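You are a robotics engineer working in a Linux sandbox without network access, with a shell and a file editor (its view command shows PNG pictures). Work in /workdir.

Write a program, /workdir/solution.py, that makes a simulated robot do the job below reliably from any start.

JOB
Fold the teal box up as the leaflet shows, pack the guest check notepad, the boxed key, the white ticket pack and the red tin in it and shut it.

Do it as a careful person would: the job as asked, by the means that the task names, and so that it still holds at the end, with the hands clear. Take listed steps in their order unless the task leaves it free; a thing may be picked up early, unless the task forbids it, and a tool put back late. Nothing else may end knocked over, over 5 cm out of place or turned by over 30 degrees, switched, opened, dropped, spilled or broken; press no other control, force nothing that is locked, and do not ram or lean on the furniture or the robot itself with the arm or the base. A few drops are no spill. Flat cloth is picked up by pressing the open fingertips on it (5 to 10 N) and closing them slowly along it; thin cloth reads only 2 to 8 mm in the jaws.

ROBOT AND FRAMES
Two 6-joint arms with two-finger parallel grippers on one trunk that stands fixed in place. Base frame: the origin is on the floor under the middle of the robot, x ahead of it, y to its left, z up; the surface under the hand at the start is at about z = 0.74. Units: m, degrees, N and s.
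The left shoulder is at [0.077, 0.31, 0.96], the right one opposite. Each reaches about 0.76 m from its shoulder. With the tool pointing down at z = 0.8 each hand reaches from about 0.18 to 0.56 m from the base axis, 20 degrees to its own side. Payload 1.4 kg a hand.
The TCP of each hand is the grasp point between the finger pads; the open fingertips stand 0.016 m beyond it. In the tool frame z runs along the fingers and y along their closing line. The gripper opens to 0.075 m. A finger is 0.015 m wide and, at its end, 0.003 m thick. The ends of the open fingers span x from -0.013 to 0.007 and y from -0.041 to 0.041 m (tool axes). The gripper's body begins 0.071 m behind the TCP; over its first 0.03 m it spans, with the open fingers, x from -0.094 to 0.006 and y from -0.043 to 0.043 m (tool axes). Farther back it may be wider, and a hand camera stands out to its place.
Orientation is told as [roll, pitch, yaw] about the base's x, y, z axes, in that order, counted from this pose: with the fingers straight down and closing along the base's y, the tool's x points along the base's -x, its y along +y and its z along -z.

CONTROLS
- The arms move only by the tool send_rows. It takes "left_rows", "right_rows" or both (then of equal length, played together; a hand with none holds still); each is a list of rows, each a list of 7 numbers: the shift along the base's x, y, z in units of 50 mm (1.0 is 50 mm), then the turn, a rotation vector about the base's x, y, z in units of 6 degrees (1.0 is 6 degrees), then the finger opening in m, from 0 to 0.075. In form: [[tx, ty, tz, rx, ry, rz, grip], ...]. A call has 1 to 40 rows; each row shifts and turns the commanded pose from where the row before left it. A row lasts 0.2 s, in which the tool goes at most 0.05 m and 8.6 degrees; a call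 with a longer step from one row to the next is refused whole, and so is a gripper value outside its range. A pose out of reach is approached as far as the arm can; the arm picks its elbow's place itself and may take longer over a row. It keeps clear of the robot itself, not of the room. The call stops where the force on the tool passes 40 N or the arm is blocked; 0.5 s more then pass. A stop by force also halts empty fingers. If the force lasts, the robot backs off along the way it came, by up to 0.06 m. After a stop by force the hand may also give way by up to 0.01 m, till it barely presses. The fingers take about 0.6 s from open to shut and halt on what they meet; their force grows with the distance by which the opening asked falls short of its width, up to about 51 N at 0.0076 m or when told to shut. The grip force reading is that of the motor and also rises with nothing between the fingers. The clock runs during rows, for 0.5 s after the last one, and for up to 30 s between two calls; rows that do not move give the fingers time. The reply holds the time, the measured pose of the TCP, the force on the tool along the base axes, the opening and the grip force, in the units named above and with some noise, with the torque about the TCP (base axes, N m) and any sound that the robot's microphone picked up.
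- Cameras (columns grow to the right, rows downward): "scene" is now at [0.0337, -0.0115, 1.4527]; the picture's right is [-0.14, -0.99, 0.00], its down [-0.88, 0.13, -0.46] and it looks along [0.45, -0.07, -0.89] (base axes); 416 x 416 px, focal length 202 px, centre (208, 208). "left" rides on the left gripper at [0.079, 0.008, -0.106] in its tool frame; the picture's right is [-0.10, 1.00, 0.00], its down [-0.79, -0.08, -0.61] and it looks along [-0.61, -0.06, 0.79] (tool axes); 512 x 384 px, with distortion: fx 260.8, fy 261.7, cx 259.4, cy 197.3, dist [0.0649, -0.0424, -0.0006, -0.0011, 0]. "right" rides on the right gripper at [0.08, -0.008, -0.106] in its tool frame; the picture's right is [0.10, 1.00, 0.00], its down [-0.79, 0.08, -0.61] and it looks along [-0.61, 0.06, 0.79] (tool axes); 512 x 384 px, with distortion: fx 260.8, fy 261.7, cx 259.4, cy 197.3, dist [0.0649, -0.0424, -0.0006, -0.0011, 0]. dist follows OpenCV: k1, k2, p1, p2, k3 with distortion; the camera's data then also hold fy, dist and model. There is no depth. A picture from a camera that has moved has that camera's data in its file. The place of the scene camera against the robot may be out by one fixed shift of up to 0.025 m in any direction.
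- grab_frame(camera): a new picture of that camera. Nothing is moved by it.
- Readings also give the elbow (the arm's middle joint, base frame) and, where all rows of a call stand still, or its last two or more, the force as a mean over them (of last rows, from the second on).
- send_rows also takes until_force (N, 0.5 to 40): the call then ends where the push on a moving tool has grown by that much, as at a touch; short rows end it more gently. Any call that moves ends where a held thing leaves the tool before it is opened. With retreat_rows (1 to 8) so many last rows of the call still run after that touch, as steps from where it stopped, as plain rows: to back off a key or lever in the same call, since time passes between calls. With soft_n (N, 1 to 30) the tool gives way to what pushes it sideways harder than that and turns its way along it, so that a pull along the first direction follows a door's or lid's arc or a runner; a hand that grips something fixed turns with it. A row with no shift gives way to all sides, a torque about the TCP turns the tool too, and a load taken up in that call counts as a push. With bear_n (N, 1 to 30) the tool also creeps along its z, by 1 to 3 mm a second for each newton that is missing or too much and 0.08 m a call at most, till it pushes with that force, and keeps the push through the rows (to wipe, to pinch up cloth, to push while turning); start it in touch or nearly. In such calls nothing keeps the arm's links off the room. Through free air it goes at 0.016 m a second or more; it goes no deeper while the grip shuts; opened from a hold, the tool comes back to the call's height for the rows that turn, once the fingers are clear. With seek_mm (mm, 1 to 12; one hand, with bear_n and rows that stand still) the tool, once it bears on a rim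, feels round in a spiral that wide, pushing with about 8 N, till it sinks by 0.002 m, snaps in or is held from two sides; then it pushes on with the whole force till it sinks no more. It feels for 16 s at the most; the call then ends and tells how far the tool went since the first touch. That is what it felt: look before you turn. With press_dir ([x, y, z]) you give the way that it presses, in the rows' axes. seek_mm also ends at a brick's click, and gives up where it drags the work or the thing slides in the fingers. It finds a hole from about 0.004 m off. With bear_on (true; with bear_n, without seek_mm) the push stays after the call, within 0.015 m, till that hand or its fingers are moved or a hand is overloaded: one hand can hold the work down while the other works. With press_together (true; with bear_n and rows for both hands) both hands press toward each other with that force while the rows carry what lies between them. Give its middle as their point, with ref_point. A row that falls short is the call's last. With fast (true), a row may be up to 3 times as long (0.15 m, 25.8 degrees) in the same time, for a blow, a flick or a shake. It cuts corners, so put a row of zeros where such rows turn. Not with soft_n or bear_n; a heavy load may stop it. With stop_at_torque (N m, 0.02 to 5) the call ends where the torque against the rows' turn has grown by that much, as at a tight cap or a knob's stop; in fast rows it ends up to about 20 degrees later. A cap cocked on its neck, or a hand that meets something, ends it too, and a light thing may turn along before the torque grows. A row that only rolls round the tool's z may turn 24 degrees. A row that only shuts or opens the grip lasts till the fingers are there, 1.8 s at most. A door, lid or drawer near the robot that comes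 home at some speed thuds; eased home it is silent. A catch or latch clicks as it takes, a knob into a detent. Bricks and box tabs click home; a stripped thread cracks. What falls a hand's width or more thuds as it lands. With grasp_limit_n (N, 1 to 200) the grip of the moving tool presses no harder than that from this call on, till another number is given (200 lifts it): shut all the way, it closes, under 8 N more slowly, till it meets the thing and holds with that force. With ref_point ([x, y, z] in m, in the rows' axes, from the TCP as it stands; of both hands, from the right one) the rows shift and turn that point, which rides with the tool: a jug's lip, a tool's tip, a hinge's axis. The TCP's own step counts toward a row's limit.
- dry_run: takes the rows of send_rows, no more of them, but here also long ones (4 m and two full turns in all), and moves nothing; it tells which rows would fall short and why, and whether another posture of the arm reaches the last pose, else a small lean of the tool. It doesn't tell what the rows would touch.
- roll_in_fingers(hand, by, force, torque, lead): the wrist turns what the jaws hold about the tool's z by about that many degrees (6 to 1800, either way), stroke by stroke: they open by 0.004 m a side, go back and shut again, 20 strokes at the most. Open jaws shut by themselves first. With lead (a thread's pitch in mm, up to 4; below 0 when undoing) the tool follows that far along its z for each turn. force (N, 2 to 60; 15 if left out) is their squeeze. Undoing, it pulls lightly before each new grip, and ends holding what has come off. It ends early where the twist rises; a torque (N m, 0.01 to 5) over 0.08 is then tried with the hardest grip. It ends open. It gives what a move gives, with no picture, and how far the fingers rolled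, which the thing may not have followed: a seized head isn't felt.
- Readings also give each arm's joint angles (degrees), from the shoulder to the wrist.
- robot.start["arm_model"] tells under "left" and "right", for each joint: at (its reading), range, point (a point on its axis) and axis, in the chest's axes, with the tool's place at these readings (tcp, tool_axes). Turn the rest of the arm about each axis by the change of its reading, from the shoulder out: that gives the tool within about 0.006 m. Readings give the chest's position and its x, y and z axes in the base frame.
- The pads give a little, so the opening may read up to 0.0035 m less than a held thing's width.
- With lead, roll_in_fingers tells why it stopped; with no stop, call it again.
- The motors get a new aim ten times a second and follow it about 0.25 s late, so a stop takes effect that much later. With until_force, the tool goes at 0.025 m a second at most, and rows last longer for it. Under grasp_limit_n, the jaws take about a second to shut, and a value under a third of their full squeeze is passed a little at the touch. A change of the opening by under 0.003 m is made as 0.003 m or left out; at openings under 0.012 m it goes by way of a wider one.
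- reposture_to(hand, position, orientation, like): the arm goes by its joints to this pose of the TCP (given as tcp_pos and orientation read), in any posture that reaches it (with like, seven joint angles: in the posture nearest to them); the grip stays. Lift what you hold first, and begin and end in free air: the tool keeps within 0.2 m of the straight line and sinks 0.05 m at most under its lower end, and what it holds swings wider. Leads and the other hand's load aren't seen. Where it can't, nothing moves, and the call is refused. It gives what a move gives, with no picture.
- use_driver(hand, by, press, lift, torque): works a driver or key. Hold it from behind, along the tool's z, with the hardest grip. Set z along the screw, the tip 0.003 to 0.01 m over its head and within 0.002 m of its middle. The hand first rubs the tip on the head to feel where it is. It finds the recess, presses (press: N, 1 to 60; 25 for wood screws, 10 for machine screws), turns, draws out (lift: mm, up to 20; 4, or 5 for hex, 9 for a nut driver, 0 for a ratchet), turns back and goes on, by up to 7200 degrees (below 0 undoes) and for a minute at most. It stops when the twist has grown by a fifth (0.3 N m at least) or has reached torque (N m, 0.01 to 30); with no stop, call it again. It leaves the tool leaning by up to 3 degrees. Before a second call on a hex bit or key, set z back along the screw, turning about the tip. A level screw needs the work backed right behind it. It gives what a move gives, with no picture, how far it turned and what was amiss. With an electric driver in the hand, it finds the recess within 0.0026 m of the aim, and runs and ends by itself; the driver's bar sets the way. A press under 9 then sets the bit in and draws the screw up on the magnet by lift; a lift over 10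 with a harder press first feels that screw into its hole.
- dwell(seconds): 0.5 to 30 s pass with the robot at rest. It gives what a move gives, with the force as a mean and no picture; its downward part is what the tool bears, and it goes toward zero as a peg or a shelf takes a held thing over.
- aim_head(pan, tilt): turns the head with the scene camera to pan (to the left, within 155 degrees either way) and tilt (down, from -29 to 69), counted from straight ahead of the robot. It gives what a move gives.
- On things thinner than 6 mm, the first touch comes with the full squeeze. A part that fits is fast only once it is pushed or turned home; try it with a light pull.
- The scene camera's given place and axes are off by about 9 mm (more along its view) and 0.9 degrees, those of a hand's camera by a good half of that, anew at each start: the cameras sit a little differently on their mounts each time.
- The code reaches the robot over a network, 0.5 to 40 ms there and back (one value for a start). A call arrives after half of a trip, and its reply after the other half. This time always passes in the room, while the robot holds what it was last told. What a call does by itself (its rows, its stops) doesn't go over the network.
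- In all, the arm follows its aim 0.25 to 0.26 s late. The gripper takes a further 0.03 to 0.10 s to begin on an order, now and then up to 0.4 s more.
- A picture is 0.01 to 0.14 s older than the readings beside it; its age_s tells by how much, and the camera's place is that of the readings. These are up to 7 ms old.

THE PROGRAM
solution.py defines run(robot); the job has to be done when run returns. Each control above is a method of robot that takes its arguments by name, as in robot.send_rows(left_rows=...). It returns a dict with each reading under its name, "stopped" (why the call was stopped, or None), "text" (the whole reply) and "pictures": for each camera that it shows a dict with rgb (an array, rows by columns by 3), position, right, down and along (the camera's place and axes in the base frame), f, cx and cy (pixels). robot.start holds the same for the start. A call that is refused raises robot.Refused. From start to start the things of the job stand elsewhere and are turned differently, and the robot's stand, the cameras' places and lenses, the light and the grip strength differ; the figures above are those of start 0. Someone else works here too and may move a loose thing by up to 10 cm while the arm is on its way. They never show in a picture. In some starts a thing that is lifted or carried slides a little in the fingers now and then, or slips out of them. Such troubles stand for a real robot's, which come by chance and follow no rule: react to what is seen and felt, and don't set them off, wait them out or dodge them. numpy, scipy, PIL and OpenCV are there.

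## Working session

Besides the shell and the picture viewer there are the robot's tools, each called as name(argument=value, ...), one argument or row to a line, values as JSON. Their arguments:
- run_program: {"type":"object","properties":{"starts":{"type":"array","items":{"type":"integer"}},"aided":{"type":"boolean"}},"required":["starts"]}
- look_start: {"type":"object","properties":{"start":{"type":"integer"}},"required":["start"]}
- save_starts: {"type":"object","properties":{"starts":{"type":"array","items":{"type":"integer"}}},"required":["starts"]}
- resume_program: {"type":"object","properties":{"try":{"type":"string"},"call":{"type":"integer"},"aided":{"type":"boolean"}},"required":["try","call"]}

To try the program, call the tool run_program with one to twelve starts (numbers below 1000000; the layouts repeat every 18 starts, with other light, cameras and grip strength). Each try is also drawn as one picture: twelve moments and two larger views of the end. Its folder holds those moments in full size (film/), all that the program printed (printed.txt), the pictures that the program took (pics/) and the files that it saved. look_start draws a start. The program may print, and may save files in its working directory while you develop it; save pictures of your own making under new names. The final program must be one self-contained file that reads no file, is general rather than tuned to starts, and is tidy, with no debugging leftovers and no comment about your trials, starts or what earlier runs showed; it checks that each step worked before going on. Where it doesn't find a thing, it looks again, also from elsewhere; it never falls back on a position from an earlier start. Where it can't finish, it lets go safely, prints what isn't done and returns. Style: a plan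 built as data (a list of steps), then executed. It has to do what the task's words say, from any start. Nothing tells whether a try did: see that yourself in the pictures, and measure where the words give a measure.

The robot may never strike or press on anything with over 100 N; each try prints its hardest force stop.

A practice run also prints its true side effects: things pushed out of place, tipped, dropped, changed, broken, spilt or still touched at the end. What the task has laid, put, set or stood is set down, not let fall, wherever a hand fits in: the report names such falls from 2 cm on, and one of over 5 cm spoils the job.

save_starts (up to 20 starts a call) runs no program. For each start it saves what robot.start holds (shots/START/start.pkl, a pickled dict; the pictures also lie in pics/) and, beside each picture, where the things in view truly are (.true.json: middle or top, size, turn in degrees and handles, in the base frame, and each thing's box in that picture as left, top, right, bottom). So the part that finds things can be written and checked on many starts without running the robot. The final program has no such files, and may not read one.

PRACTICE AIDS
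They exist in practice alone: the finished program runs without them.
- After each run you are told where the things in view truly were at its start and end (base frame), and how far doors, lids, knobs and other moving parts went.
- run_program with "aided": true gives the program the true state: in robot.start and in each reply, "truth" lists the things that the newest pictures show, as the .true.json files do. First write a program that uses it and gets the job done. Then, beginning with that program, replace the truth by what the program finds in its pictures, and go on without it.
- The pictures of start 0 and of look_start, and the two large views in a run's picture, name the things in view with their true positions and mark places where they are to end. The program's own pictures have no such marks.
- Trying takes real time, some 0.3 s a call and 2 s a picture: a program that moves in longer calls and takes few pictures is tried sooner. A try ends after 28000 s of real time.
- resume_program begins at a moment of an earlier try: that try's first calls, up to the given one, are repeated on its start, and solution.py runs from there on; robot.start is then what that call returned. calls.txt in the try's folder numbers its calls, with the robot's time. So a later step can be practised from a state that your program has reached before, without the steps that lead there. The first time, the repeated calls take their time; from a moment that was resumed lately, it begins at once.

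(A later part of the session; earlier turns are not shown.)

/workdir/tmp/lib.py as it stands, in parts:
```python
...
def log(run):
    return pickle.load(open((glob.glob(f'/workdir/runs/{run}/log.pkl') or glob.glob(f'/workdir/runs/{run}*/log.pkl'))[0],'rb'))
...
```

```bash
cd /workdir && cat src/rig.py
```

```text
class Failed(Exception):
    """A step that did not come off."""


class Rig:
    """The two arms and the cameras. Its poses are real ones: the motors' readings put right by the calibration."""

    def __init__(self, robot):
        self.robot = robot
        self.reply = robot.start
        self.table, self.head, self.clicks = None, None, 0
        self.forget_calibration()
        self.aim = {h: self.read_pose(h) for h in HANDS}
        self.grip = {h: float(np.clip(self.gap(h), 0, OPEN)) for h in HANDS}

    def forget_calibration(self):
        self.offsets = {h: np.zeros(6) for h in HANDS}
        self.bases = {h: np.eye(4) for h in HANDS}
        self.mounts = {camera: np.eye(4) for camera in (*HANDS, 'scene')}

    def call(self, control, **arguments):
        try:
            self.reply = {**self.reply, 'stopped': None, 'heard': '', **getattr(self.robot, control)(**arguments)}
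        except self.robot.Refused as refusal:
            raise Failed(f'{control} was refused: {refusal}') from None
        self.clicks += str(self.reply['heard']).count('click')
        return self.reply

    def gap(self, hand):
        return self.reply[hand + '_finger_gap']

    def force(self, hand):
        return np.array(self.reply[hand + '_contact_force'])

    def torque(self, hand):
        return np.array(self.reply[hand + '_wrist_torque'])

    def read_pose(self, hand):
        R = Rot.from_euler('xyz', self.reply[hand + '_orientation'], degrees=True).as_matrix()
        return frame(R @ DOWN, self.reply[hand + '_tcp_pos'])

    def to_real(self, hand, T):
        q = inverse(hand, T)
        return self.bases[hand] @ forward(hand, q + sag(q) + self.offsets[hand])

    def motor_angles(self, hand, poses, reach=np.inf):
        q = inverse(hand, inv(self.bases[hand]) @ poses, reach) - self.offsets[hand]
        return q - sag(q)

    def to_motor(self, hand, T):
        """The pose to ask the motors for, held within their range."""
        return forward(hand, np.clip(self.motor_angles(hand, T, REACH), *(Q_RANGE + (1, -1)).T))

    def pose(self, hand):
        return self.to_real(hand, self.read_pose(hand))

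    def target(self, hand):
        return self.to_real(hand, self.aim[hand])

    def joints(self, hand):
        return inverse(hand, self.pose(hand))

    def room(self, hand, poses, spare=0.0, gap=OPEN):
        """By how many degrees poses keep within the arm's range, or by how many millimetres off what stands on the table."""
        room = joint_room(hand, self.motor_angles(hand, poses), spare)
        if self.table is None:
            return room
        return np.minimum(room, 1000 * self.table.clearance(apply_all(poses, hand_outline(gap))).min(-1))

    def rows_to(self, stations, step, turn):
        """Cuts the way from the hands' aims through the stations into pieces of one row each."""
        last, rows = {h: self.aim[h] for h in stations[0]}, []
        for station in stations:
            length = max(max(np.linalg.norm(T[:3, 3] - last[h][:3, 3]) / step, np.linalg.norm(turn_between(last[h], T)) / turn)
                         for h, (T, _) in station.items())
            pieces = max(int(np.ceil(length - 1e-6)), 1)
            rows += [{h: (blend(last[h], T, (k + 1) / pieces), gap) for h, (T, gap) in station.items()} for k in range(pieces)]
            last = {h: T for h, (T, _) in station.items()}
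        return rows

    def send(self, rows, options):
        """Plays rows. Gives how many of them were begun."""
        arguments = {}
        for h in rows[0]:
            poses = [self.aim[h]] + [row[h][0] for row in rows]
            arguments[h + '_rows'] = [np.r_[(B - A)[:3, 3] / .05, turn_between(A, B) / 6, row[h][1]].tolist()
                                      for A, B, row in zip(poses, poses[1:], rows)]
        reply = self.call('send_rows', **arguments, **options)
        short = [h for h in rows[0] if f'{h} hand out of reach' in reply['text']]
        cause = reply['stopped'] or (reply['text'].partition('out of reach')[2] if short else '')
        done = min(int(re.search(r'row (\d+)|$', cause)[1] or len(rows)), len(rows))
        for h, (T, gap) in rows[done - 1].items():
            self.aim[h], self.grip[h] = T, gap
        if reply['stopped']:
            self.aim = {h: self.read_pose(h) for h in HANDS}
        for h in rows[0] if reply['stopped'] else short:
            self.take_up(h, self.read_pose(h))
        self.reply['stopped'] = reply['stopped']
        return done

    def take_up(self, hand, T):
        """Rows only tell changes, and after a stop it is not known what they start from: this sets the hand's aim outright."""
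        self.aim[hand] = T
        with contextlib.suppress(Failed):
            self.call('reposture_to', hand=hand, position=T[:3, 3].tolist(), like=self.reply[hand + '_joint angles'],
                      orientation=Rot.from_matrix(T[:3, :3] @ DOWN).as_euler('xyz', degrees=True).tolist())

    def move(self, paths, grip=None, step=0.04, turn=7.0, rest=0, **options):
        """Takes the hands through lists of poses, in step with each other. Tells whether they got to the end.

        A hand's grip is one opening, or one for each of its poses."""
        hands, count = {*paths, *(grip or {})}, max(map(len, paths.values()), default=1)
        ways = {h: [self.to_motor(h, T) for T in paths.get(h, ())] or [self.aim[h]] for h in HANDS}
        gaps = {h: np.broadcast_to({**self.grip, **(grip or {})}[h], count) for h in HANDS}
        stations = [{h: (ways[h][min(i, len(ways[h]) - 1)], float(gaps[h][i])) for h in HANDS} for i in range(count)]
        rows = self.rows_to(stations + stations[-1:] * rest, step, turn)
        while rows:
            done = self.send([{h: row[h] for h in hands} for row in rows[:40]], options)
            stopped = self.reply['stopped']
            if stopped and 'left the tool' not in stopped:
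                return False
            if stopped:
                hands, done = HANDS, min(done, len(rows) - 1)
            rows = rows[done:] and self.rows_to(rows[done:], step, turn)
        return True

    def make_up(self, hand, T):
        """Makes up for what the soft arm has stayed short of a pose, along the table."""
        for _ in range(2):
            miss = (T - self.pose(hand))[:3, 3] * (1, 1, 0)
            if np.linalg.norm(miss) > .002:
                self.move({hand: [shifted(self.target(hand), np.clip(.8 * miss, -.012, .012))]}, rest=1)

    def route(self, hand, T, height):
        """A way through free air: ease off whatever the hand presses on, straight up to a height, over by the joints, straight down."""
        pressing = np.linalg.norm((self.target(hand) - self.pose(hand))[:3, 3]) > .015
        start = self.pose(hand) if pressing else self.target(hand)
        height = min(height, max(start[2, 3], T[2, 3])) if np.linalg.norm((T - start)[:2, 3]) < .04 else height
        up, down = ([shifted(end, EZ * rise) for rise in np.linspace(0, most, int(np.ceil(most / .045)) + 1)]
                    for end in (start, T) for most in [max(height - end[2, 3], 0)])
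        a, b = (np.clip(inverse(hand, way[-1], REACH), *Q_RANGE.T) for way in (up, down))
        count = int(max(np.abs(b - a).max() / 7, np.linalg.norm(down[-1][:3, 3] - up[-1][:3, 3]) / .035)) + 1
        s = np.linspace(0, 1, count + 1)[1:, None]

        def over(reach_first):
            share = s + reach_first * s * (1 - s) * (-1, 1, 1, 1, -1, -1)
            return [shifted(P, EZ * max(height - P[2, 3], 0)) for q in a + (b - a) * share for P in [forward(hand, q)]]

        best = max(map(over, (0, 1, -1)), key=lambda way: self.room(hand, np.array(way[:-1])).min(initial=20) if count > 1 else 0)
        return [start] * 3 * int(pressing) + up[1:] + best[:-1] + down[::-1]

    def travel(self, targets, height=TABLE + .13, **options):
        if not self.move({h: self.route(h, T, height) for h, T in targets.items()}, step=.048, turn=8.4, **options):
            raise Failed(f"an arm was stopped on its way: {self.reply['stopped']}")
        if any(np.linalg.norm((T - self.pose(h))[:3, 3]) > .04 for h, T in targets.items()):
            raise Failed('an arm did not get where it was sent')

    def park_pose(self, hand):
        return frame(rot(EZ, 30 * SIDE[hand]) @ DOWN, [.24, .45 * SIDE[hand], 1.0])

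    def park(self, *hands):
        away = [h for h in hands if np.linalg.norm((self.target(h) - self.park_pose(h))[:3, 3]) > .03]
        if away:
            self.travel({h: self.park_pose(h) for h in away}, height=TABLE + .19)

    def aim_head(self, pan, tilt):
        if self.head != (pan, tilt):
            self.call('aim_head', pan=pan, tilt=tilt)
            self.head = (pan, tilt)

    def look(self, camera):
        view = View(self.call('grab_frame', camera=camera)['pictures'][camera])
        view.camera, view.told = camera, view.T
        view.tool = self.read_pose(camera) if camera in HANDS else None
        view.T = self.camera_pose(view)
        view.free &= 1 - view.covered([BEAM], 3)
        for hand in HANDS:
            parts = arm_parts(hand, self.joints(hand), self.gap(hand))
            view.free &= 1 - view.covered(parts[:FINGER_PARTS + 1] if hand == camera else parts, 4 if camera == 'scene' else 7)
        return view

    def camera_pose(self, view):
        if view.tool is None:
            return view.told @ self.mounts['scene']
        return self.to_real(view.camera, view.tool) @ inv(view.tool) @ view.told @ self.mounts[view.camera]
```

```bash
cd /workdir && cat > tmp/u1.py <<'E'
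from t5 import *
L=log('102_start3007')
for n in range(602,618):
    r=L[n-1]
    print(n,r['control'],r['clock'],r['right_tcp_pos'],r['right_orientation'],'F',r['right_contact_force'],'T',r['right_wrist_torque'],'gap',r['right_finger_gap'],r['right_grip_force'],r.get('heard'),r['stopped'], len(r['args'].get('right_rows',[])))
r=L[608]
print(np.array(r['args']['right_rows']))
print(r['text'])
E
python3 tmp/u1.py; python3 tmp/t12.py | awk '{print}' | tail -150 | awk 'NR%3==0' | cut -c1-120
```

```text
602 send_rows 1026.2 [0.2447, -0.4518, 0.9984] [0.3, 0.3, -31.0] F [-0.2, -0.4, -0.2] T [0.0, -0.04, 0.04] gap 0.0627 0.0  None 0
603 send_rows 1031.7 [0.3129, 0.0232, 0.8205] [1.1, -0.4, -0.8] F [-1.2, 0.2, 0.5] T [-0.01, 0.01, -0.01] gap 0.0627 0.0  None 25
604 grab_frame 1031.7 [0.3129, 0.0232, 0.8205] [1.1, -0.4, -0.8] F [-1.2, 0.2, 0.5] T [-0.01, 0.01, -0.01] gap 0.0627 0.0  None 0
605 send_rows 1032.5 [0.3132, 0.0218, 0.8105] [1.0, -0.4, -0.9] F [-2.2, -1.1, 0.2] T [0.0, 0.02, -0.02] gap 0.0627 0.0  None 1
606 send_rows 1033.4 [0.3119, 0.0234, 0.7743] [1.0, -0.4, -0.7] F [-2.2, -2.5, 0.6] T [0.04, 0.0, 0.06] gap 0.0627 0.0  None 2
607 send_rows 1035.0 [0.3125, 0.0227, 0.758] [1.1, -0.4, -0.9] F [-0.5, 0.2, 0.3] T [-0.03, 0.04, 0.04] gap 0.0627 0.0  None 5
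608 send_rows 1037.3 [0.3122, 0.0223, 0.7579] [0.8, -0.3, -1.0] F [-2.2, -0.1, 1.4] T [0.04, -0.03, -0.01] gap 0.0378 20.9  None 3
609 send_rows 1043.0 [0.3858, -0.4227, 0.8194] [-0.3, -0.3, 13.6] F [-0.3, 0.3, 0.1] T [-0.01, 0.07, -0.01] gap 0.0378 26.9  None 26
610 grab_frame 1043.0 [0.3858, -0.4227, 0.8194] [-0.3, -0.3, 13.6] F [-0.3, 0.3, 0.1] T [-0.01, 0.07, -0.01] gap 0.0378 26.9  None 0
611 grab_frame 1043.0 [0.3858, -0.4227, 0.8194] [-0.3, -0.3, 13.6] F [-0.3, 0.3, 0.1] T [-0.01, 0.07, -0.01] gap 0.0378 26.9  None 0
612 send_rows 1044.8 [0.373, -0.4228, 0.8152] [0.0, 0.2, 13.7] F [0.5, -0.7, -1.5] T [-0.02, 0.06, 0.0] gap 0.0378 27.1  None 4
613 send_rows 1045.7 [0.3797, -0.4247, 0.7808] [-0.8, -1.7, 13.8] F [-0.5, -1.1, 2.5] T [0.1, -0.26, 0.03] gap 0.0378 26.2  None 2
614 send_rows 1047.4 [0.3834, -0.4252, 0.7635] [-0.8, -2.3, 14.0] F [-1.0, 0.3, 6.8] T [0.16, -0.15, 0.0] gap 0.0375 26.5  None 6
615 send_rows 1048.5 [0.3808, -0.4246, 0.7601] [-0.4, -1.8, 14.0] F [0.1, 0.0, 0.7] T [0.02, 0.0, 0.0] gap 0.0465 0.1  None 2
616 send_rows 1050.2 [0.3733, -0.4235, 0.8454] [0.3, -0.1, 14.0] F [1.4, 0.4, -0.5] T [-0.01, -0.02, 0.0] gap 0.0465 0.0  None 6
617 grab_frame 1050.2 [0.3733, -0.4235, 0.8454] [0.3, -0.1, 14.0] F [1.4, 0.4, -0.5] T [-0.01, -0.02, 0.0] gap 0.0465 0.0  None 0
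[[-0.002 -0.002  0.862 -0.007  0.006 -0.     0.   ]
 [-0.001 -0.001  0.863 -0.005  0.005 -0.     0.   ]
 [-0.001 -0.001  0.864 -0.003  0.003  0.     0.   ]
 [-0.001 -0.001  0.865 -0.001  0.001  0.     0.   ]
 [-0.054 -0.144  0.012 -0.003  0.002  0.015  0.   ]
 [ 0.029 -0.218  0.007 -0.004  0.001  0.044  0.   ]
 [ 0.106 -0.293  0.003 -0.005 -0.     0.074  0.   ]
 [ 0.172 -0.372 -0.    -0.006 -0.001  0.104  0.   ]
 [ 0.226 -0.456 -0.003 -0.007 -0.002  0.133  0.   ]
 [ 0.265 -0.548 -0.004 -0.008 -0.002  0.163  0.   ]
 [ 0.283 -0.648 -0.005 -0.009 -0.002  0.193  0.   ]
 [ 0.278 -0.757 -0.006 -0.01  -0.002  0.222  0.   ]
 [ 0.245 -0.871 -0.005 -0.011 -0.002  0.252  0.   ]
 [ 0.09  -0.494 -0.002 -0.006 -0.001  0.141  0.   ]
 [ 0.09  -0.494 -0.002 -0.006 -0.001  0.141  0.   ]
 [ 0.038 -0.55  -0.002 -0.007  0.     0.156  0.   ]
 [ 0.038 -0.55  -0.002 -0.007  0.     0.156  0.   ]
 [-0.034 -0.6   -0.001 -0.007  0.001  0.17   0.   ]
 [-0.034 -0.6   -0.001 -0.007  0.001  0.17   0.   ]
 [-0.128 -0.638  0.    -0.008  0.002  0.185  0.   ]
 [-0.128 -0.638  0.    -0.008  0.002  0.185  0.   ]
 [-0.001  0.    -0.726 -0.001 -0.003 -0.     0.   ]
 [-0.     0.    -0.726 -0.002 -0.005  0.     0.   ]
 [ 0.    -0.    -0.725 -0.002 -0.007 -0.     0.   ]
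 [ 0.     0.     0.    -0.     0.    -0.     0.   ]
 [ 0.     0.     0.     0.     0.     0.     0.   ]]
clock: 1043.0
left_tcp_pos: [0.2361, 0.4588, 0.9948]
left_orientation: [3.1, -0.7, 27.9]
left_contact_force: [1.4, -0.6, 0.5]
left_mean force: [0.5, -0.09, 0.05]
left_wrist_torque: [0.0, 0.08, 0.0]
left_finger_gap: 0.0465
left_grip_force: 0.0
left_joint angles: [-38.1, 0.5, 0.0, 100.6, 77.5, 92.9, -10.2]
left_elbow: [0.0779, 0.314, 1.224]
right_tcp_pos: [0.3858, -0.4227, 0.8194]
right_orientation: [-0.3, -0.3, 13.6]
right_contact_force: [-0.3, 0.3, 0.1]
right_mean force: [0.39, -0.05, -0.08]
right_wrist_torque: [-0.01, 0.07, -0.01]
right_finger_gap: 0.0378
right_grip_force: 26.9
right_joint angles: [-16.9, 32.8, 0.0, 100.0, 46.9, 90.1, -30.5]
right_elbow: [0.216, -0.3471, 1.1819]
right joints allow a turn about the tool's z of: [150.0, -90.0]
chest position: [0.0, 0.0, 0.9601]
chest axes: [[1.0, 0.0, 0.0], [0.0, 1.0, 0.0], [0.0, 0.0, 1.0]]
head pan, tilt: [-10.1, 60.0]
slant -10 est    -7 sc 0.75 corr   -1  final    5 y  -24  true held    4  (1.43) 100_start1103 #667 2.0
slant -10 est    12 sc 0.79 corr    6  final   -7 y  -29  true held   -1  (1.26) 099_start1086 #657 2.0
slant   0 est    -9 sc 0.81 corr   -3  final   -9 y  -26  true held  -12  (1.34) 097_start1040 #611 0.0
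slant   0 est    -3 sc 0.89 corr    0  final   -7 y  -29  true held   -7  (1.37) 100_start1117 #604 0.0
slant   0 est    -0 sc 0.81 corr    0  final    5 y  -25  true held    5  (1.32) 097_start1039 #667 0.0
slant   0 est     1 sc 0.88 corr    0  final   -3 y  -28  true held   -3  (1.35) 100_start1105 #671 0.0
slant  10 est    -1 sc 0.83 corr    0  final   -6 y  -27  true held   -6  (1.13) 100_start1113 #567 2.0
slant  10 est    11 sc 0.72 corr    5  final    2 y  -25  true held    7  (1.18) 100_start1107 #649 2.0
slant  20 est    -5 sc 0.86 corr    0  final   -6 y  -26  true held   -6  (1.24) 100_start1118 #603 4.0
slant  20 est    48 sc 0.30 corr    0  final  425 y  463  true held  425  (0.73) 100_start1107 #623 4.0
slant  30 est   -18 sc 0.64 corr  -12  final    7 y  -30  true held   -5  (1.29) 099_start1088 #554 11.1
slant  30 est   -14 sc 0.64 corr   -8  final   11 y  -29  true held    3  (1.22) 100_start1110 #613 11.1
slant  30 est   -13 sc 0.67 corr   -7  final   -1 y  -28  true held   -8  (0.97) 099_start1096 #613 6.0
slant  30 est   -11 sc 0.74 corr   -5  final   -2 y  -28  true held   -7  (1.32) 099_start1100 #720 11.1
slant  30 est    -9 sc 0.62 corr   -3  final    3 y  -26  true held    0  (1.05) 099_start1098 #592 6.0
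slant  30 est     3 sc 0.48 corr    0  final   -7 y  -29  true held   -7  (0.97) 097_start1044 #743 6.0
```

```bash
cd /workdir && cat src/table.py; python3 tmp/t12.py | awk '{e=$4<0?-$4:$4; t=$15<0?-$15:$15; if (e>=12 || t>=12) print}' | cut -c1-130; python3 tmp/t12.py | wc -l
```

```text
THICK = .016
NOTEPAD, KEY, TICKETS, TIN = 'guest check notepad', 'boxed key', 'white ticket pack', 'red tin'
SIZES = {NOTEPAD: (.108, .054), KEY: (.146, .038), TICKETS: (.064, .032), TIN: (.04, .04)}

# Colours as (brightness, red, blue) against the table's mat, on a log scale: the least and the most of each.
TONE_STEP = (.15, .035, .04)
LOOKS = {NOTEPAD: [((-.5, -.24, .16), (.7, -.07, .32)), ((.3, -.2, .1), (.7, -.03, .3))],
         KEY: [((-1.2, .08, -.12), (-.25, .2, .05)), ((-1.0, .1, -.4), (-.1, .22, -.1))],
         TICKETS: [((.05, .05, .01), (.7, .17, .11)), ((-.2, .12, .01), (.4, .28, .1))],
         TIN: [((-.9, .33, -.7), (.1, .95, .02))],
         'mat': [((-1.1, -.03, -.03), (.08, .025, .03))],
         'card': [((-1.5, -1.3, -.1), (.5, -.35, .2))],
         'wood': [((0, .14, -.4), (.6, .26, -.1))],
         'grey': [((-.3, -.03, .09), (.5, .04, .16)), ((-2.5, -.05, -.05), (-1.2, .05, .15))]}

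# Colours that a thing takes on in a glare, though they are not its alone.
GLARES = {NOTEPAD: [((0, -.12, .04), (.7, .08, .2))], TICKETS: [((.12, -.02, 0), (.7, .1, .16))],
          KEY: [((-1.3, .03, -.5), (0, .32, .06))], TIN: [((-.4, .17, -.7), (.5, .4, -.14))]}

# The mat in a shadow.
SHADE = [((-1.2, -.03, -.08), (0, .02, .02))]


def tones(rgb, mat):
    c = np.log((rgb + 8) / (mat + 8))
    return np.stack([c.mean(-1), c[..., 0] - c[..., 1], c[..., 2] - c[..., 1]], -1)


def unlike(tone, looks):
    """How far colours lie outside those of a kind of thing."""
    return np.min([np.linalg.norm((tone - np.clip(tone, *ends)) / TONE_STEP, axis=-1) for ends in looks], 0)


def sheen(brightness, cell):
    """How much brighter than the mat the surroundings of each cell are."""
    every = int(.012 / cell)
    return cv2.resize(np.maximum(ndimage.median_filter(brightness[::every, ::every], 13), 0), brightness.shape[::-1])


def mat_colour(views, box):
    """The commonest colour round the far part of the flat box."""
    P = grid(box.T, np.arange(-.22, .22, .008), np.arange(-.25, .38, .008)).reshape(-1, 3)
    depth = np.max([depth_inside(PANELS[n][3], apply(inv(box.T), P)[:, :2]) for n in NAMES], 0)
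    P = P[None, (depth < -.015) & (depth > -.06) & (P[:, 0] > box.T[0, 3] - .04)]
    colours = np.vstack([sample(v.smooth, uv)[(sample(v.free, uv) > 0) & (sample(v.teal, uv) < .15)] for v in views for uv in [v.project(P)]])
    tone = tones(colours, 0) / (.3, .04, .04)
    alike = np.linalg.norm(tone[::10, None] - tone, axis=2) < 1
    return np.median(colours[alike[alike.sum(1).argmax()]], 0)


def footprint(name, T, margin=0.0):
    length, width = np.array(SIZES[name]) / 2 + margin
    return apply(T, [(-length, -width, 0), (length, -width, 0), (length, width, 0), (-length, width, 0)])


def match_thing(view, mat, box, name, middle, span, cell, yaws, doubt):
    """The places, at the height of the middle and within a span of it, that look most like a thing, and how much so.
    The thing's top has to show its colours, and the table or the card has to show round its outline."""
    length, width = SIZES[name]
    sight = view.T[:3, 3] - middle
    foot = sight * (1, 1, 0) * THICK / sight[2]
    reach = int((np.hypot(length, width) / 2 + np.linalg.norm(foot) + .016) / cell)
    steps = np.arange(-int(span / cell) - reach, int(span / cell) + reach + 1) * cell
    P = grid(frame(None, middle + THICK * EZ), steps, steps)
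    uv = view.project(P)
    blur = .002 / cell * (view.camera in HANDS)
    tone, free = tones(ndimage.gaussian_filter(sample(view.smooth, uv), (blur, blur, 0)), mat), sample(view.free, uv)
    tone[..., 0] -= sheen(tone[..., 0] * free, cell)
    far = {kind: unlike(tone, looks) for kind, looks in LOOKS.items()}
    on_box = sample(view.covered([box.corners(n) for n in NAMES], 8), uv)
    ground = np.clip(2 - np.minimum(far['mat'], far['card'] + 2 * (on_box == 0)), 0, 1)
    votes = np.min([far[kind] for kind in LOOKS if kind != name], 0) - 1.5 * far[name]
    votes = np.clip(np.maximum(votes, .8 * np.minimum(far['mat'], 1) - unlike(tone, GLARES[name])), -1, 1) * free
    ground = ground * free - 2 * np.maximum(votes, 0)
    P = P[reach:-reach, reach:-reach] - THICK * EZ
    near = np.arange(-reach, reach + 1) * cell

    def match(yaw):
        x, y, _ = np.moveaxis([abs(grid(inv(frame(rot(EZ, yaw), share * foot)), near, near)) for share in (0, .5, 1)], -1, 0)
        outside = np.hypot(x, y) - width / 2 if name == TIN else np.maximum(x - length / 2, y - width / 2)
        face, ring = np.clip(.5 - outside[0] / cell, 0, 1), np.clip(.5 + (.006 - abs(outside.min(0) - .008)) / cell, 0, 1)
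        return sum(cv2.matchTemplate(image.astype(np.float32), (mask / mask.sum()).astype(np.float32), cv2.TM_CCORR)
                   for image, mask in ((votes, face), (ground * .7, ring)))

    scores = np.array([match(yaw) for yaw in yaws[:1 if name == TIN else None]]) - doubt(P)
    best = scores.max(0)
    tops = np.argwhere(best == ndimage.maximum_filter(best, int(.05 / cell)))
    return [(frame(rot(EZ, yaws[scores[:, i, j].argmax()]), P[i, j]), best[i, j]) for i, j in tops[np.argsort(-best[tuple(tops.T)])[:4]]]


def stands_out(view, mat, name, T):
    """How clearly a thing is set off from what lies round it, on the side where it is least so: from 0 to 1."""
    size, contrasts = np.array([*SIZES[name], 0]) / 2, [1]
    for out in (EX, EY, -EX, -EY):
        edge = size * (out + np.outer(np.linspace(-.5, .5, 9), np.cross(EZ, out)) * (.5 if name == TIN else 1))
        facing = np.dot(apply(inv(T), view.T[:3, 3]) - size * out, out) > 0
        uv = view.project(apply(T, [edge - .007 * out + THICK * EZ, edge + .008 * out + THICK * EZ * (not facing)]))
        free = sample(view.free, uv).all(0)
        if free.sum() > 3:
            inner, outer = np.median(tones(sample(view.smooth, uv), mat)[:, free], 1)
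            contrasts.append(np.linalg.norm((inner - outer) / TONE_STEP))
    return min(contrasts)


def find_thing(view, mat, box, name, middle, span, doubt):
    rough = match_thing(view, mat, box, name, middle, span, .003, range(0, 180, 6), doubt)
    fine = [match_thing(view, mat, box, name, T[:3, 3], .018, .0015, yaw_of(T) + np.arange(-8, 9, 2), doubt)[0]
            for T, score in rough if score > rough[0][1] - .7]
    return max(((T, score - .7 * (1 - stands_out(view, mat, name, T))) for T, score in fine), key=lambda find: find[1])


class Table:
    """The table top as one picture from above shows it: its edges, and what stands on it and has to be kept clear of.
    That is all that is neither mat nor part of the job: low at the front of the table, tall at its back."""
    CELL, CORNER, SHAPE = .005, np.array([0, -.95, TABLE]), (200, 310)

    def __init__(self, view, mat, box, things):
        self.cells = grid(frame(None, self.CORNER), *(np.arange(n) * self.CELL for n in self.SHAPE))
        uv = view.project(self.cells)
        colours = sample(view.smooth, uv)
        tone = tones(colours, mat)
        even = np.linalg.norm([ndimage.gaussian_gradient_magnitude(tone[..., k], .7) / most for k, most in enumerate((.05, .025, .025))], axis=0) < 1
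        plain, shiny = (ndimage.binary_opening(even & mask & (sample(view.free, uv) > 0), np.ones((3, 3))) for mask in
                        (unlike(tone, LOOKS['mat']) < 1, (unlike(tone * (0, 1, 1), LOOKS['mat']) < 1) | (colours.max(-1) > 245)))
        blank = self.distance([box.corners(n) for n in NAMES])
        ours = (blank < .015) | (self.distance([footprint(name, T) for name, T in things.items()]) < .025)
        reached = ndimage.binary_propagation(plain & (blank < .03), mask=plain | (ours & (blank > .015)))
        self.bare = ndimage.binary_propagation(plain & reached, mask=shiny)
        self.front = np.percentile(self.cells[self.bare, 0], .3) - .015
        self.left = np.percentile(self.cells[self.bare, 1], 99.7) + .015
        shaded = ndimage.binary_opening((unlike(tone, SHADE) < .5) & (sample(view.free, uv) > 0), np.ones((3, 3)))
        clear = ndimage.binary_propagation(ndimage.binary_dilation(self.bare), mask=shaded)
        taken = ndimage.binary_opening(~clear & ~ours & (self.inset(self.cells) > .025), np.ones((5, 5)))
        tall = taken & (self.cells[..., 0] > self.front + .33)
        self.clutter = ndimage.binary_opening(taken, np.ones((18, 18)))
        self.low, self.tall = ((ndimage.distance_transform_edt(~mask) - 1) * self.CELL for mask in (taken, tall))

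    def distance(self, outlines):
        mask = np.ones(self.SHAPE, np.uint8)
        for outline in outlines:
            cv2.fillConvexPoly(mask, np.round((outline - self.CORNER)[:, 1::-1] / self.CELL).astype(np.int32), 0)
        return ndimage.distance_transform_edt(mask) * self.CELL + mask.all()

    def read(self, field, points):
        i, j = np.moveaxis(np.clip((points - self.CORNER)[..., :2] / self.CELL + .5, 0, np.subtract(self.SHAPE, 1)).astype(int), -1, 0)
        return field[i, j]

    def inset(self, points):
        """How far points lie inside the near and the left edge."""
        return np.minimum(points[..., 0] - self.front, self.left - points[..., 1])

    def clearance(self, points):
        """How far points keep from the obstacles. The tall ones lean back a little."""
        height = points[..., 2] - TABLE
        return np.minimum(np.maximum(self.read(self.low, points), height - .05),
                          np.maximum(self.read(self.tall, points - .15 * height[..., None] * EX), height - .28))
slant -10 est   -27 sc 0.26 corr   -0  final -109 y  660  true held -109  (1.32) 099_start1100 #687 7.1
slant -10 est    12 sc 0.79 corr    6  final   -7 y  -29  true held   -1  (1.26) 099_start1086 #657 2.0
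slant   0 est   -12 sc 0.84 corr   -6  final   -4 y  -25  true held  -10  (1.26) 097_start1058 #576 0.0
slant   0 est    -9 sc 0.81 corr   -3  final   -9 y  -26  true held  -12  (1.34) 097_start1040 #611 0.0
slant   0 est    17 sc 0.80 corr   11  final   -5 y  -28  true held    6  (1.28) 098_start1074 #644 0.0
slant  20 est    48 sc 0.30 corr    0  final  425 y  463  true held  425  (0.73) 100_start1107 #623 4.0
slant  30 est   -30 sc 0.58 corr  -24  final   22 y  -29  true held   -2  (0.99) 100_start1106 #590 6.0
slant  30 est   -25 sc 0.66 corr  -19  final    7 y  -27  true held  -12  (0.97) 099_start1083 #628 6.0
slant  30 est   -18 sc 0.64 corr  -12  final    7 y  -30  true held   -5  (1.29) 099_start1088 #554 11.1
slant  30 est   -14 sc 0.52 corr   -0  final   -7 y  -28  true held   -7  (1.14) 098_start1081 #641 6.0
slant  30 est   -14 sc 0.61 corr   -8  final    1 y  -30  true held   -7  (1.01) 099_start1089 #620 6.0
slant  30 est   -14 sc 0.64 corr   -8  final   11 y  -29  true held    3  (1.22) 100_start1110 #613 11.1
slant  30 est   -14 sc 0.65 corr   -8  final   -2 y  -26  true held  -10  (0.93) 100_start1114 #553 6.0
slant  30 est   -13 sc 0.66 corr   -7  final   -7 y  -24  true held  -14  (1.09) 097_start1043 #614 6.0
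slant  30 est   -13 sc 0.67 corr   -7  final   -1 y  -28  true held   -8  (0.97) 099_start1096 #613 6.0
slant  30 est   -12 sc 0.65 corr   -6  final   -4 y  -31  true held  -10  (1.01) 097_start1042 #578 6.0
slant  30 est   -12 sc 0.66 corr   -6  final    6 y  -25  true held   -0  (1.24) 099_start1084 #568 11.1
slant  30 est    45 sc 0.27 corr    0  final   91 y  551  true held   91  (1.39) 100_start1114 #540 6.0
49
```

```bash
cd /workdir && cat src/job.py src/cam.py; grep -n "class Box" -A60 src/box.py
```

```text
HERE = np.eye(4)[None]
SPAN = {'side': WALL, 'front': WALL, 'inner': INNER_Y - INNER_END, 'wing': WING_X - LID_X, 'flap': FLAP_END - LID_END}


def crease_frame(box, name, along=0.0):
    """Axes on a crease: x the way its panel points when flat, y along the crease, z off the panel it hangs on."""
    parent, point, axis, _ = PANELS[name]
    return box.frames[parent] @ frame(np.column_stack([np.cross(EZ, axis), -axis, EZ]), point + along * np.abs(axis))


def polar(radius, degrees):
    return radius * np.array([np.cos(np.radians(degrees)), np.sin(np.radians(degrees))])


class Stance:
    """The right hand over a crease, its jaws closing across it. Places are (outward, up) from the crease;
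    side tells how far outward of the jaws' middle the fingertip lies that is meant."""

    def __init__(self, box, name, along, slant, flip):
        self.name, self.along, self.slant, self.flip = name, along, slant, flip
        self.length = SPAN[name.rstrip('+-')]
        self.anchor(box)

    def anchor(self, box):
        self.K = crease_frame(box, self.name, self.along)

    def point(self, place):
        return apply(self.K, [place[0], 0, place[1]])

    def pose(self, lean, place, side=0.0):
        R = self.K[:3, :3] @ rot(EY, -lean) @ rot(EX, self.slant) @ axes(-EZ, self.flip * EY)
        return tip_pose(R, self.point(place), self.flip * side)

    def pressing(self, force, lean, place, side=0.0, spot=None):
        outward, up = (0, -force) if np.isscalar(force) else force
        spot = (0, self.flip * side, TIP) if spot is None else spot
        return loaded('right', self.pose(lean, place, side), self.K[:3, :3] @ [outward, 0, up], spot)

    def spanning(self, inner, outer):
        """Lean, place and opening that put the two fingertips at these places."""
        apart = np.subtract(outer, inner)
        return np.degrees(np.arctan2(apart[1], apart[0])), inner + apart / 2, min(np.linalg.norm(apart), OPEN)

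    def tip(self, rig, side=0.0):
        return apply(inv(self.K) @ rig.pose('right'), [0, self.flip * side, TIP])[::2]

    def lean(self, rig):
        return self.spanning(self.tip(rig), self.tip(rig, .01))[0]


class Way:
    """One way of doing something: the hand, the poses that decide it, how awkward it is, how far the hand keeps off
    the card, the points that it presses on, of which the first has to have the table under it, how hard it presses,
    and how wide the fingers open."""

    def __init__(self, how, hand, poses, cost=0.0, room=np.inf, rests=(), force=0.0, gap=OPEN):
        self.how, self.hand, self.cost, self.room, self.force, self.gap = how, hand, cost, room, force, gap
        self.poses, self.rests = np.array(poses), np.array(rests)


class Job:
    """The robot, and what it knows of the box and the things."""

    def __init__(self, robot):
        self.rig = Rig(robot)
        self.box, self.doubts, self.views, self.measured = None, (), [], {}
        self.mats, self.things, self.missed, self.relayed, self.dragged, self.brought = {}, {}, {}, {}, [], set()

    def right(self, path=(), gap=None, **options):
        """A move of the right hand alone."""
        return self.rig.move({'right': path} if len(path) else {}, None if gap is None else {'right': gap}, **options)

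    def holds_card(self, least=.0005, most=.004):
        return least < self.rig.gap('right') < most

    def expect(self, angles, *doubts):
        """Notes how the creases should stand after what comes next, and how they may stand instead."""
        self.box, self.doubts = self.box.bent(angles), doubts

    def shift_box(self, T):
        """Notes a new place of the box, and so of what is in it."""
        move = T @ inv(self.box.T)
        self.things = {name: move @ place if inside(self.box, place) else place for name, place in self.things.items()}
        self.box = self.box.at(T)

    def observe(self, *cameras):
        """Finds the box again from the head and from these hands, and settles the doubts about its creases.
        If it is not as expected, it is sought farther off, then with its lid a little higher or lower, then with every crease in doubt."""
        views = self.views = [self.rig.look(camera) for camera in ('scene', *cameras)]
        for turn, span, limp in ((12, .05, ()), (45, .15, ()), (45, .15, ('back', 'lid'))):
            loose = set(limp).union(*self.doubts)
            box, share, best = self.best_fit([self.box.bent(angles) for angles in ({}, *self.doubts)], loose, turn, span)
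            if share > .42:
                break
        else:
            for name in NAMES[1:]:
                box = gauged(views, box, name, np.arange(0, 100, 6), 8)
            loose = {name for name in NAMES[1:] if abs(box.angles[name] - self.box.angles[name]) > 8}
            box, share, best = self.best_fit([box], loose, 12, .05)
            if share < (.42 if loose or self.doubts else .3):
                raise Failed('the box does not look as it should')
        seen = {n: box.angles[n] for n in loose if best or abs(box.angles[n] - self.box.angles[n]) > 8}
        if cameras:
            self.doubts = ()
        elif seen:
            self.doubts = (*self.doubts, {n: self.box.angles[n] for n in seen})
        self.box, self.measured = self.box.bent(seen), box.angles
        self.shift_box(level(*box.T[:2, 3], yaw_of(box.T)))

    def best_fit(self, states, loose, turn, span):
        """Fits each state of the box to the last pictures. Gives the best fit, the share of its edges that was met, and its number."""
        sigma = {n: 8 if n in loose else 3 if abs(angle) > 3 else .5 for n, angle in self.box.angles.items()}

        def fitted(start):
            return fit_box(self.views, start, (.015, .015, .0015, .4, .4, 5), sigma, (20, 14, 10, 7, 5, 4, 3, 3))[:2]

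        outlined = [place_by_outline(self.views[0], state, range(-turn, turn + 1, 3), span)[0] for state in states]
        found = [max(fitted(state), fitted(other), key=lambda fit: fit[1]) for state, other in zip(states, outlined)]
        near = max(found, key=lambda fit: fit[1])[0]
        fits = [max(fit, fitted(state.at(near.T)), key=lambda fit: fit[1]) for state, fit in zip(states, found)]
        best = int(np.argmax([evidence(self.views, box) + .3 * overlap(self.views, box) + 10 * (k == 0) for k, (box, _) in enumerate(fits)]))
        note('observe', self, [view.camera for view in self.views[1:]], fits, best)
        return *fits[best], best

    def merit(self, way, moves=HERE):
        """How good a way is after each of these moves of what it works on. It is far below zero where it cannot be done."""
        poses = moves[:, None] @ way.poses
        room, cost = np.minimum(self.rig.room(way.hand, poses, 2.2 * way.force, way.gap).min(1), way.room), way.cost
        if len(way.rests):
            rests = apply_all(moves, way.rests)
            inset = 1000 * self.rig.table.inset(rests)
            room, cost = np.minimum(room, inset[:, 0]), cost + 4 * (inset.min(1) < 0) + 8 * (self.off_things(rests).min(1) < .02)
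        stretch = np.maximum(60 - inverse(way.hand, poses)[..., 2].min(1), 0)
        return np.minimum(room, 12) - cost - stretch / 5 - 100 * (room < 0)

    def best(self, ways, what):
        way = max(ways, key=lambda way: self.merit(way)[0], default=None)
        note('choose', self, what, way)
        if way is None or self.merit(way)[0] < -50:
            raise Failed(f'no hand gets at {what}')
        return way

    def choose(self, ways, what):
        return self.best(ways, what).how

    def places(self, yaws):
        """Places for the box on the free part of the table."""
        front = self.rig.table.front
        places = np.array([level(x, y, yaw) for x in np.arange(front + .06, front + .28, .015)
                           for y in np.arange(-.46, -.15, .02) for yaw in yaws])
        return places[self.lying_room(places) > 0]

    def outlines_at(self, places):
        return [self.box.at(T).corners(n) for T in places for n in NAMES]

    def rims_at(self, places):
        return apply_all(places @ inv(self.box.T), rim_points(self.box)[::3])

    def lying_room(self, places):
        """By how many millimetres the box would keep off the obstacles at these places, and far enough on the table.
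        With its lid in the air it rests on the back of its floor alone, which then may hardly jut over the edge."""
        table, jut = self.rig.table, .04 if self.box.angles['back'] < 10 else .01
        floor = apply_all(places @ inv(self.box.T), self.box.corners('floor'))
        return 1000 * np.min([table.clearance(self.rims_at(places)).min(1) - .008, table.inset(floor).min(1) + jut, self.off_beam(places)], 0)

    def off_beam(self, places):
        """How far what stands up of the box would keep from the beam that carries the arms."""
        rims = self.rims_at(places)
        return np.where(rims[..., 2] > TABLE + .025, rims[..., 0] - BEAM[:, 0].max() - .015, 1).min(1)

    def loose_things(self):
        """The things that are not in the box."""
        return {name: T for name, T in self.things.items() if not inside(self.box, T)}

    def without(self, name):
        """The job as it would stand if a thing were not there."""
        job = copy.copy(self)
        job.things = {other: T for other, T in self.things.items() if other != name}
        return job

    def off_things(self, points):
        """How far points keep from the loose things."""
        table = self.rig.table
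        return table.read(table.distance([footprint(name, T) for name, T in self.loose_things().items()]), points)


def slide_path(start, goal):
    """The box's places on a straight slide. It turns so that its lid never points away from the robot."""
    first, last = ((yaw_of(T) + 80) % 360 - 80 for T in (start, goal))
    count = int(max(abs(last - first) / 8, np.linalg.norm(goal[:3, 3] - start[:3, 3]) / .03)) + 2
    return np.array([level(x, y, yaw) for x, y, yaw in np.linspace([*start[:2, 3], first], [*goal[:2, 3], last], count)])


@functools.lru_cache(1)
def raised_lid(box):
    return rim_points(box, ('lid', 'flap', 'wing-', 'wing+'), .06)


def handle_ways(box, sides=SIDES):
    """A side wall is held leaning out a little: pushed in, it would stay so and be in the way of the lid's wing."""
    for name, slant, flip in itertools.product(sides, (0, 15, -15), (1, -1)):
        if box.angles[name] > 60:
            s = Stance(box, name, 0, slant, flip)
            poses = [s.pose(-2.5, (.001, up)) for up in (.03, .11)]
            yield Way(s, 'right', poses, abs(slant) / 5, clear_of(raised_lid(box), poses, .056))


def slide(job, goal, sides=SIDES):
    """Takes the box by a side wall and slides it to a place, or as far toward it as one grip allows."""
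    rig, path = job.rig, slide_path(job.box.T, goal)
    rig.park('left')
    clear_away(job, job.outlines_at(path))
    moves = path @ inv(job.box.T)
    merits = {way: np.minimum.accumulate(job.merit(way, moves)) for way in handle_ways(job.box, sides)}
    count = max((np.sum(merit > -50) for merit in merits.values()), default=0)
    if count < 2 and job.brought:
        raise Failed('no hand gets at a side wall')
    if count < 2:
        return nudge(job, (goal - job.box.T)[:3, 3])
    way = max(merits, key=lambda way: merits[way][count - 1])
    note('slide', job, way, path[count - 1])
    rig.travel({'right': way.poses[1]}, grip={'right': .056}, height=TABLE + .19, rest=1)
    job.observe('right')
    way.how.anchor(job.box)
    job.right([way.how.pose(-2.5, (.001, .03))], step=.025, rest=1)
    job.right(gap=0, grasp_limit_n=200, rest=2)
    if not job.holds_card():
        raise Failed('the side wall is not between the fingers')
    job.right(moves[1:count] @ way.poses[0], step=.015, turn=4, rest=2)
    job.shift_box(path[count - 1])
    rig.make_up('right', moves[count - 1] @ way.poses[0])
    job.right(gap=.035, rest=1)
    job.right([moves[count - 1] @ way.poses[1]], rest=2)
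    job.observe('right')


def nudge(job, shift):
    """Shifts a box that has no wall to take it by, with the fingertips pressed on its floor."""
    rig, ways = job.rig, []
    for x, y, spin in itertools.product((0, -.04, .04, -.07, .07), (0, -.04, .04), (0, 90, -90)):
        point = apply(job.box.T, [x, y, CARD])
        T = tip_pose(leaning('right', point, 0, 0, spin), point)
        ways.append(Way(T, 'right', [T, shifted(T, shift), shifted(T, .07 * EZ)], 50 * np.hypot(x, y),
                        clear_of(rim_points(job.box, above=.008), [T], .03), [point], 12))
    T = job.choose(ways, 'the box to shift it')
    note('nudge', job, shift)
    rig.travel({'right': shifted(T, .015 * EZ)}, grip={'right': .03})
    job.right([T], step=.006)
    job.right([loaded('right', T, -9 * EZ)], step=.015, rest=1)
    job.right([loaded('right', shifted(T, share * shift), 4 * unit(shift) - 9 * EZ) for share in np.linspace(0, 1, 6)], step=.012, rest=2)
    job.shift_box(shifted(job.box.T, (rig.pose('right') - T)[:3, 3] * (1, 1, 0)))
    job.right([shifted(rig.pose('right'), z * EZ) for z in (0, .07)], rest=1)
    job.observe('right')


def arrange(job, *needs, aside=0):
    """Sees to it that the box lies where each need, a list of ways, can be met well, with no thing in the way.
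    Aside tells how much it counts that the box leaves the table between the arms free."""
    origin, needs = inv(job.box.T), [[way for way in need if way.room > 0] for need in needs]
    if not all(needs):
        raise Failed('the card leaves the hand no room')

    def worth(places):
        merit = np.min([np.max([job.merit(way, places @ origin) for way in need], 0) for need in needs], 0)
        rims = job.rims_at(places)
        hindrance = 5 * (job.off_things(rims).min(1) < .015) + aside * np.maximum(rims[..., 1].max(1) + .15, 0)
        return np.minimum(merit, 9) + np.clip(job.lying_room(places), -20, 15) / 5 - hindrance - 50 * (job.off_beam(places) < -.01)

    has_handle = any(handle_ways(job.box))
    if worth(job.box.T[None]) < (9 if has_handle else -5):
        places = job.places(range(-30, 46, 5) if has_handle else [yaw_of(job.box.T)])
        worths = worth(places)
        for least in (2.5, 5, 7, 9, 12):
            moves = inv(job.box.T) @ places
            effort = 8 * np.linalg.norm(moves[:, :2, 3], axis=1) + np.arccos(np.clip(moves[:, 0, 0], -1, 1))
            gains = worths - worth(job.box.T[None]) - effort
            note('arrange', job, worth(job.box.T[None]), worths, gains, places)
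            if gains.max(initial=0) < least:
                break
            slide(job, places[gains.argmax()])
    clear_away(job, job.outlines_at([job.box.T]))


def turn_lid_left(job):
    """A box that lies with its lid to the right is first turned crosswise, with the lid toward the robot."""
    for _ in range(3):
        if abs(yaw_of(job.box.T)) < 105:
            return
        places = job.places([90])
        rooms = [min(job.lying_room(slide_path(job.box.T, place)[2:]).min(), 15) for place in places]
        inset = job.rig.table.inset(places[:, :3, 3])
        slide(job, places[np.argmax(rooms - 100 * abs(inset - .14) - 40 * abs(places[:, 1, 3] + .28))])
    raise Failed('the box would not turn round')


class View:
    """A picture with its lens, the place of its camera and the pixels that the arms leave free."""

    def __init__(self, pic):
        self.rgb = np.ascontiguousarray(pic['rgb'])
        self.f = np.array([pic['f'], pic.get('fy') or pic['f']], float)
        self.c = np.array([pic['cx'], pic['cy']], float) - 0.5
        self.dist = np.zeros(5) if pic.get('dist') is None else np.array(pic['dist'], float)
        R = np.column_stack([pic['right'], pic['down'], pic['along']])
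        self.T = frame(Rot.from_matrix(R).as_matrix(), pic['position'])
        self.free = np.zeros(self.rgb.shape[:2], np.uint8)
        self.free[2:-2, 2:-2] = 1
        self.smooth = cv2.GaussianBlur(self.rgb.astype(np.float32), (0, 0), 0.7)
        r, g, b = np.moveaxis(self.smooth, 2, 0)
        washed_out = np.interp(np.minimum(g, b), (232, 252), (1, 1.9)).astype(np.float32)
        self.teal = washed_out * (g + b - 2 * r) / (r + g + b + 20)
        self.light = np.log(g + 10)

    def pixels(self, P):
        """Pixels of points given in the camera's own axes."""
        z = np.maximum(P[..., 2], 1e-3)
        x, y = np.clip(P[..., 0] / z, -30, 30), np.clip(P[..., 1] / z, -30, 30)
        k1, k2, p1, p2, k3 = self.dist
        r2 = np.minimum(x * x + y * y, 2.0)
        g = 1 + r2 * (k1 + r2 * (k2 + r2 * k3))
        u = np.stack([x * g + 2 * p1 * x * y + p2 * (r2 + 2 * x * x), y * g + p1 * (r2 + 2 * y * y) + 2 * p2 * x * y], -1)
        return np.where(P[..., 2:] > 1e-3, u * self.f + self.c, -1e4)

    def project(self, pts):
        return self.pixels(apply(inv(self.T), pts))

    def covered(self, parts, margin):
        """The pixels that convex bodies cover."""
        mask = np.zeros_like(self.free)
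        for part in parts:
            P = apply(inv(self.T), part)
            near, far = P[P[:, 2] <= .02], P[P[:, 2] > .02]
            if len(far):
                cuts = [a + (b - a) * (.02 - a[2]) / (b[2] - a[2]) for a in near for b in far]
                hull = cv2.convexHull(self.pixels(np.vstack([far, *cuts])).astype(np.int32))
                cv2.fillConvexPoly(mask, hull, 1)
                cv2.polylines(mask, [hull], True, 1, 2 * margin)
        return mask


def sample(image, uv):
    uv = uv.astype(np.float32)
    return cv2.remap(image, uv[..., 0], uv[..., 1], cv2.INTER_LINEAR)


def grid(T, xs, ys):
    """Points of a frame's plane: rows along its x, columns along its y."""
    X, Y = np.meshgrid(xs, ys, indexing='ij')
    return apply(T, np.stack([X, Y, 0 * X], -1))
52:class Box:
53-    """Where the box lies and how far each of its creases is bent."""
54-
55-    def __init__(self, T, angles=None):
56-        self.T = T
57-        self.angles = dict.fromkeys(NAMES[1:], 0.0) if angles is None else dict(angles)
58-        self.frames = {'floor': T}
59-        for name, (parent, point, axis, _) in list(PANELS.items())[1:]:
60-            self.frames[name] = self.frames[parent] @ about(axis, point, self.angles[name])
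61-
62-    def bent(self, angles):
63-        return Box(self.T, {**self.angles, **angles})
64-
65-    def at(self, T):
66-        return Box(T, self.angles)
67-
68-    def corners(self, name):
69-        outline = PANELS[name][3]
70-        return apply(self.frames[name], np.column_stack([outline, np.full(len(outline), CARD / 2)]))
71-
72-    def hides(self, eye, pts, slack=0.004):
73-        """Which points have card between them and the eye."""
74-        hidden = np.zeros(len(pts), bool)
75-        far = np.linalg.norm(pts - eye, axis=1)
76-        for name, F in self.frames.items():
77-            e, P = apply(inv(F), eye), apply(inv(F), pts)
78-            s = (CARD / 2 - e[2]) / (P[:, 2] - e[2] + 1e-12)
79-            hidden |= (s > 0) & ((1 - s) * far > slack) & (depth_inside(PANELS[name][3], e[:2] + s[:, None] * (P - e)[:, :2]) > 0)
80-        return hidden
```

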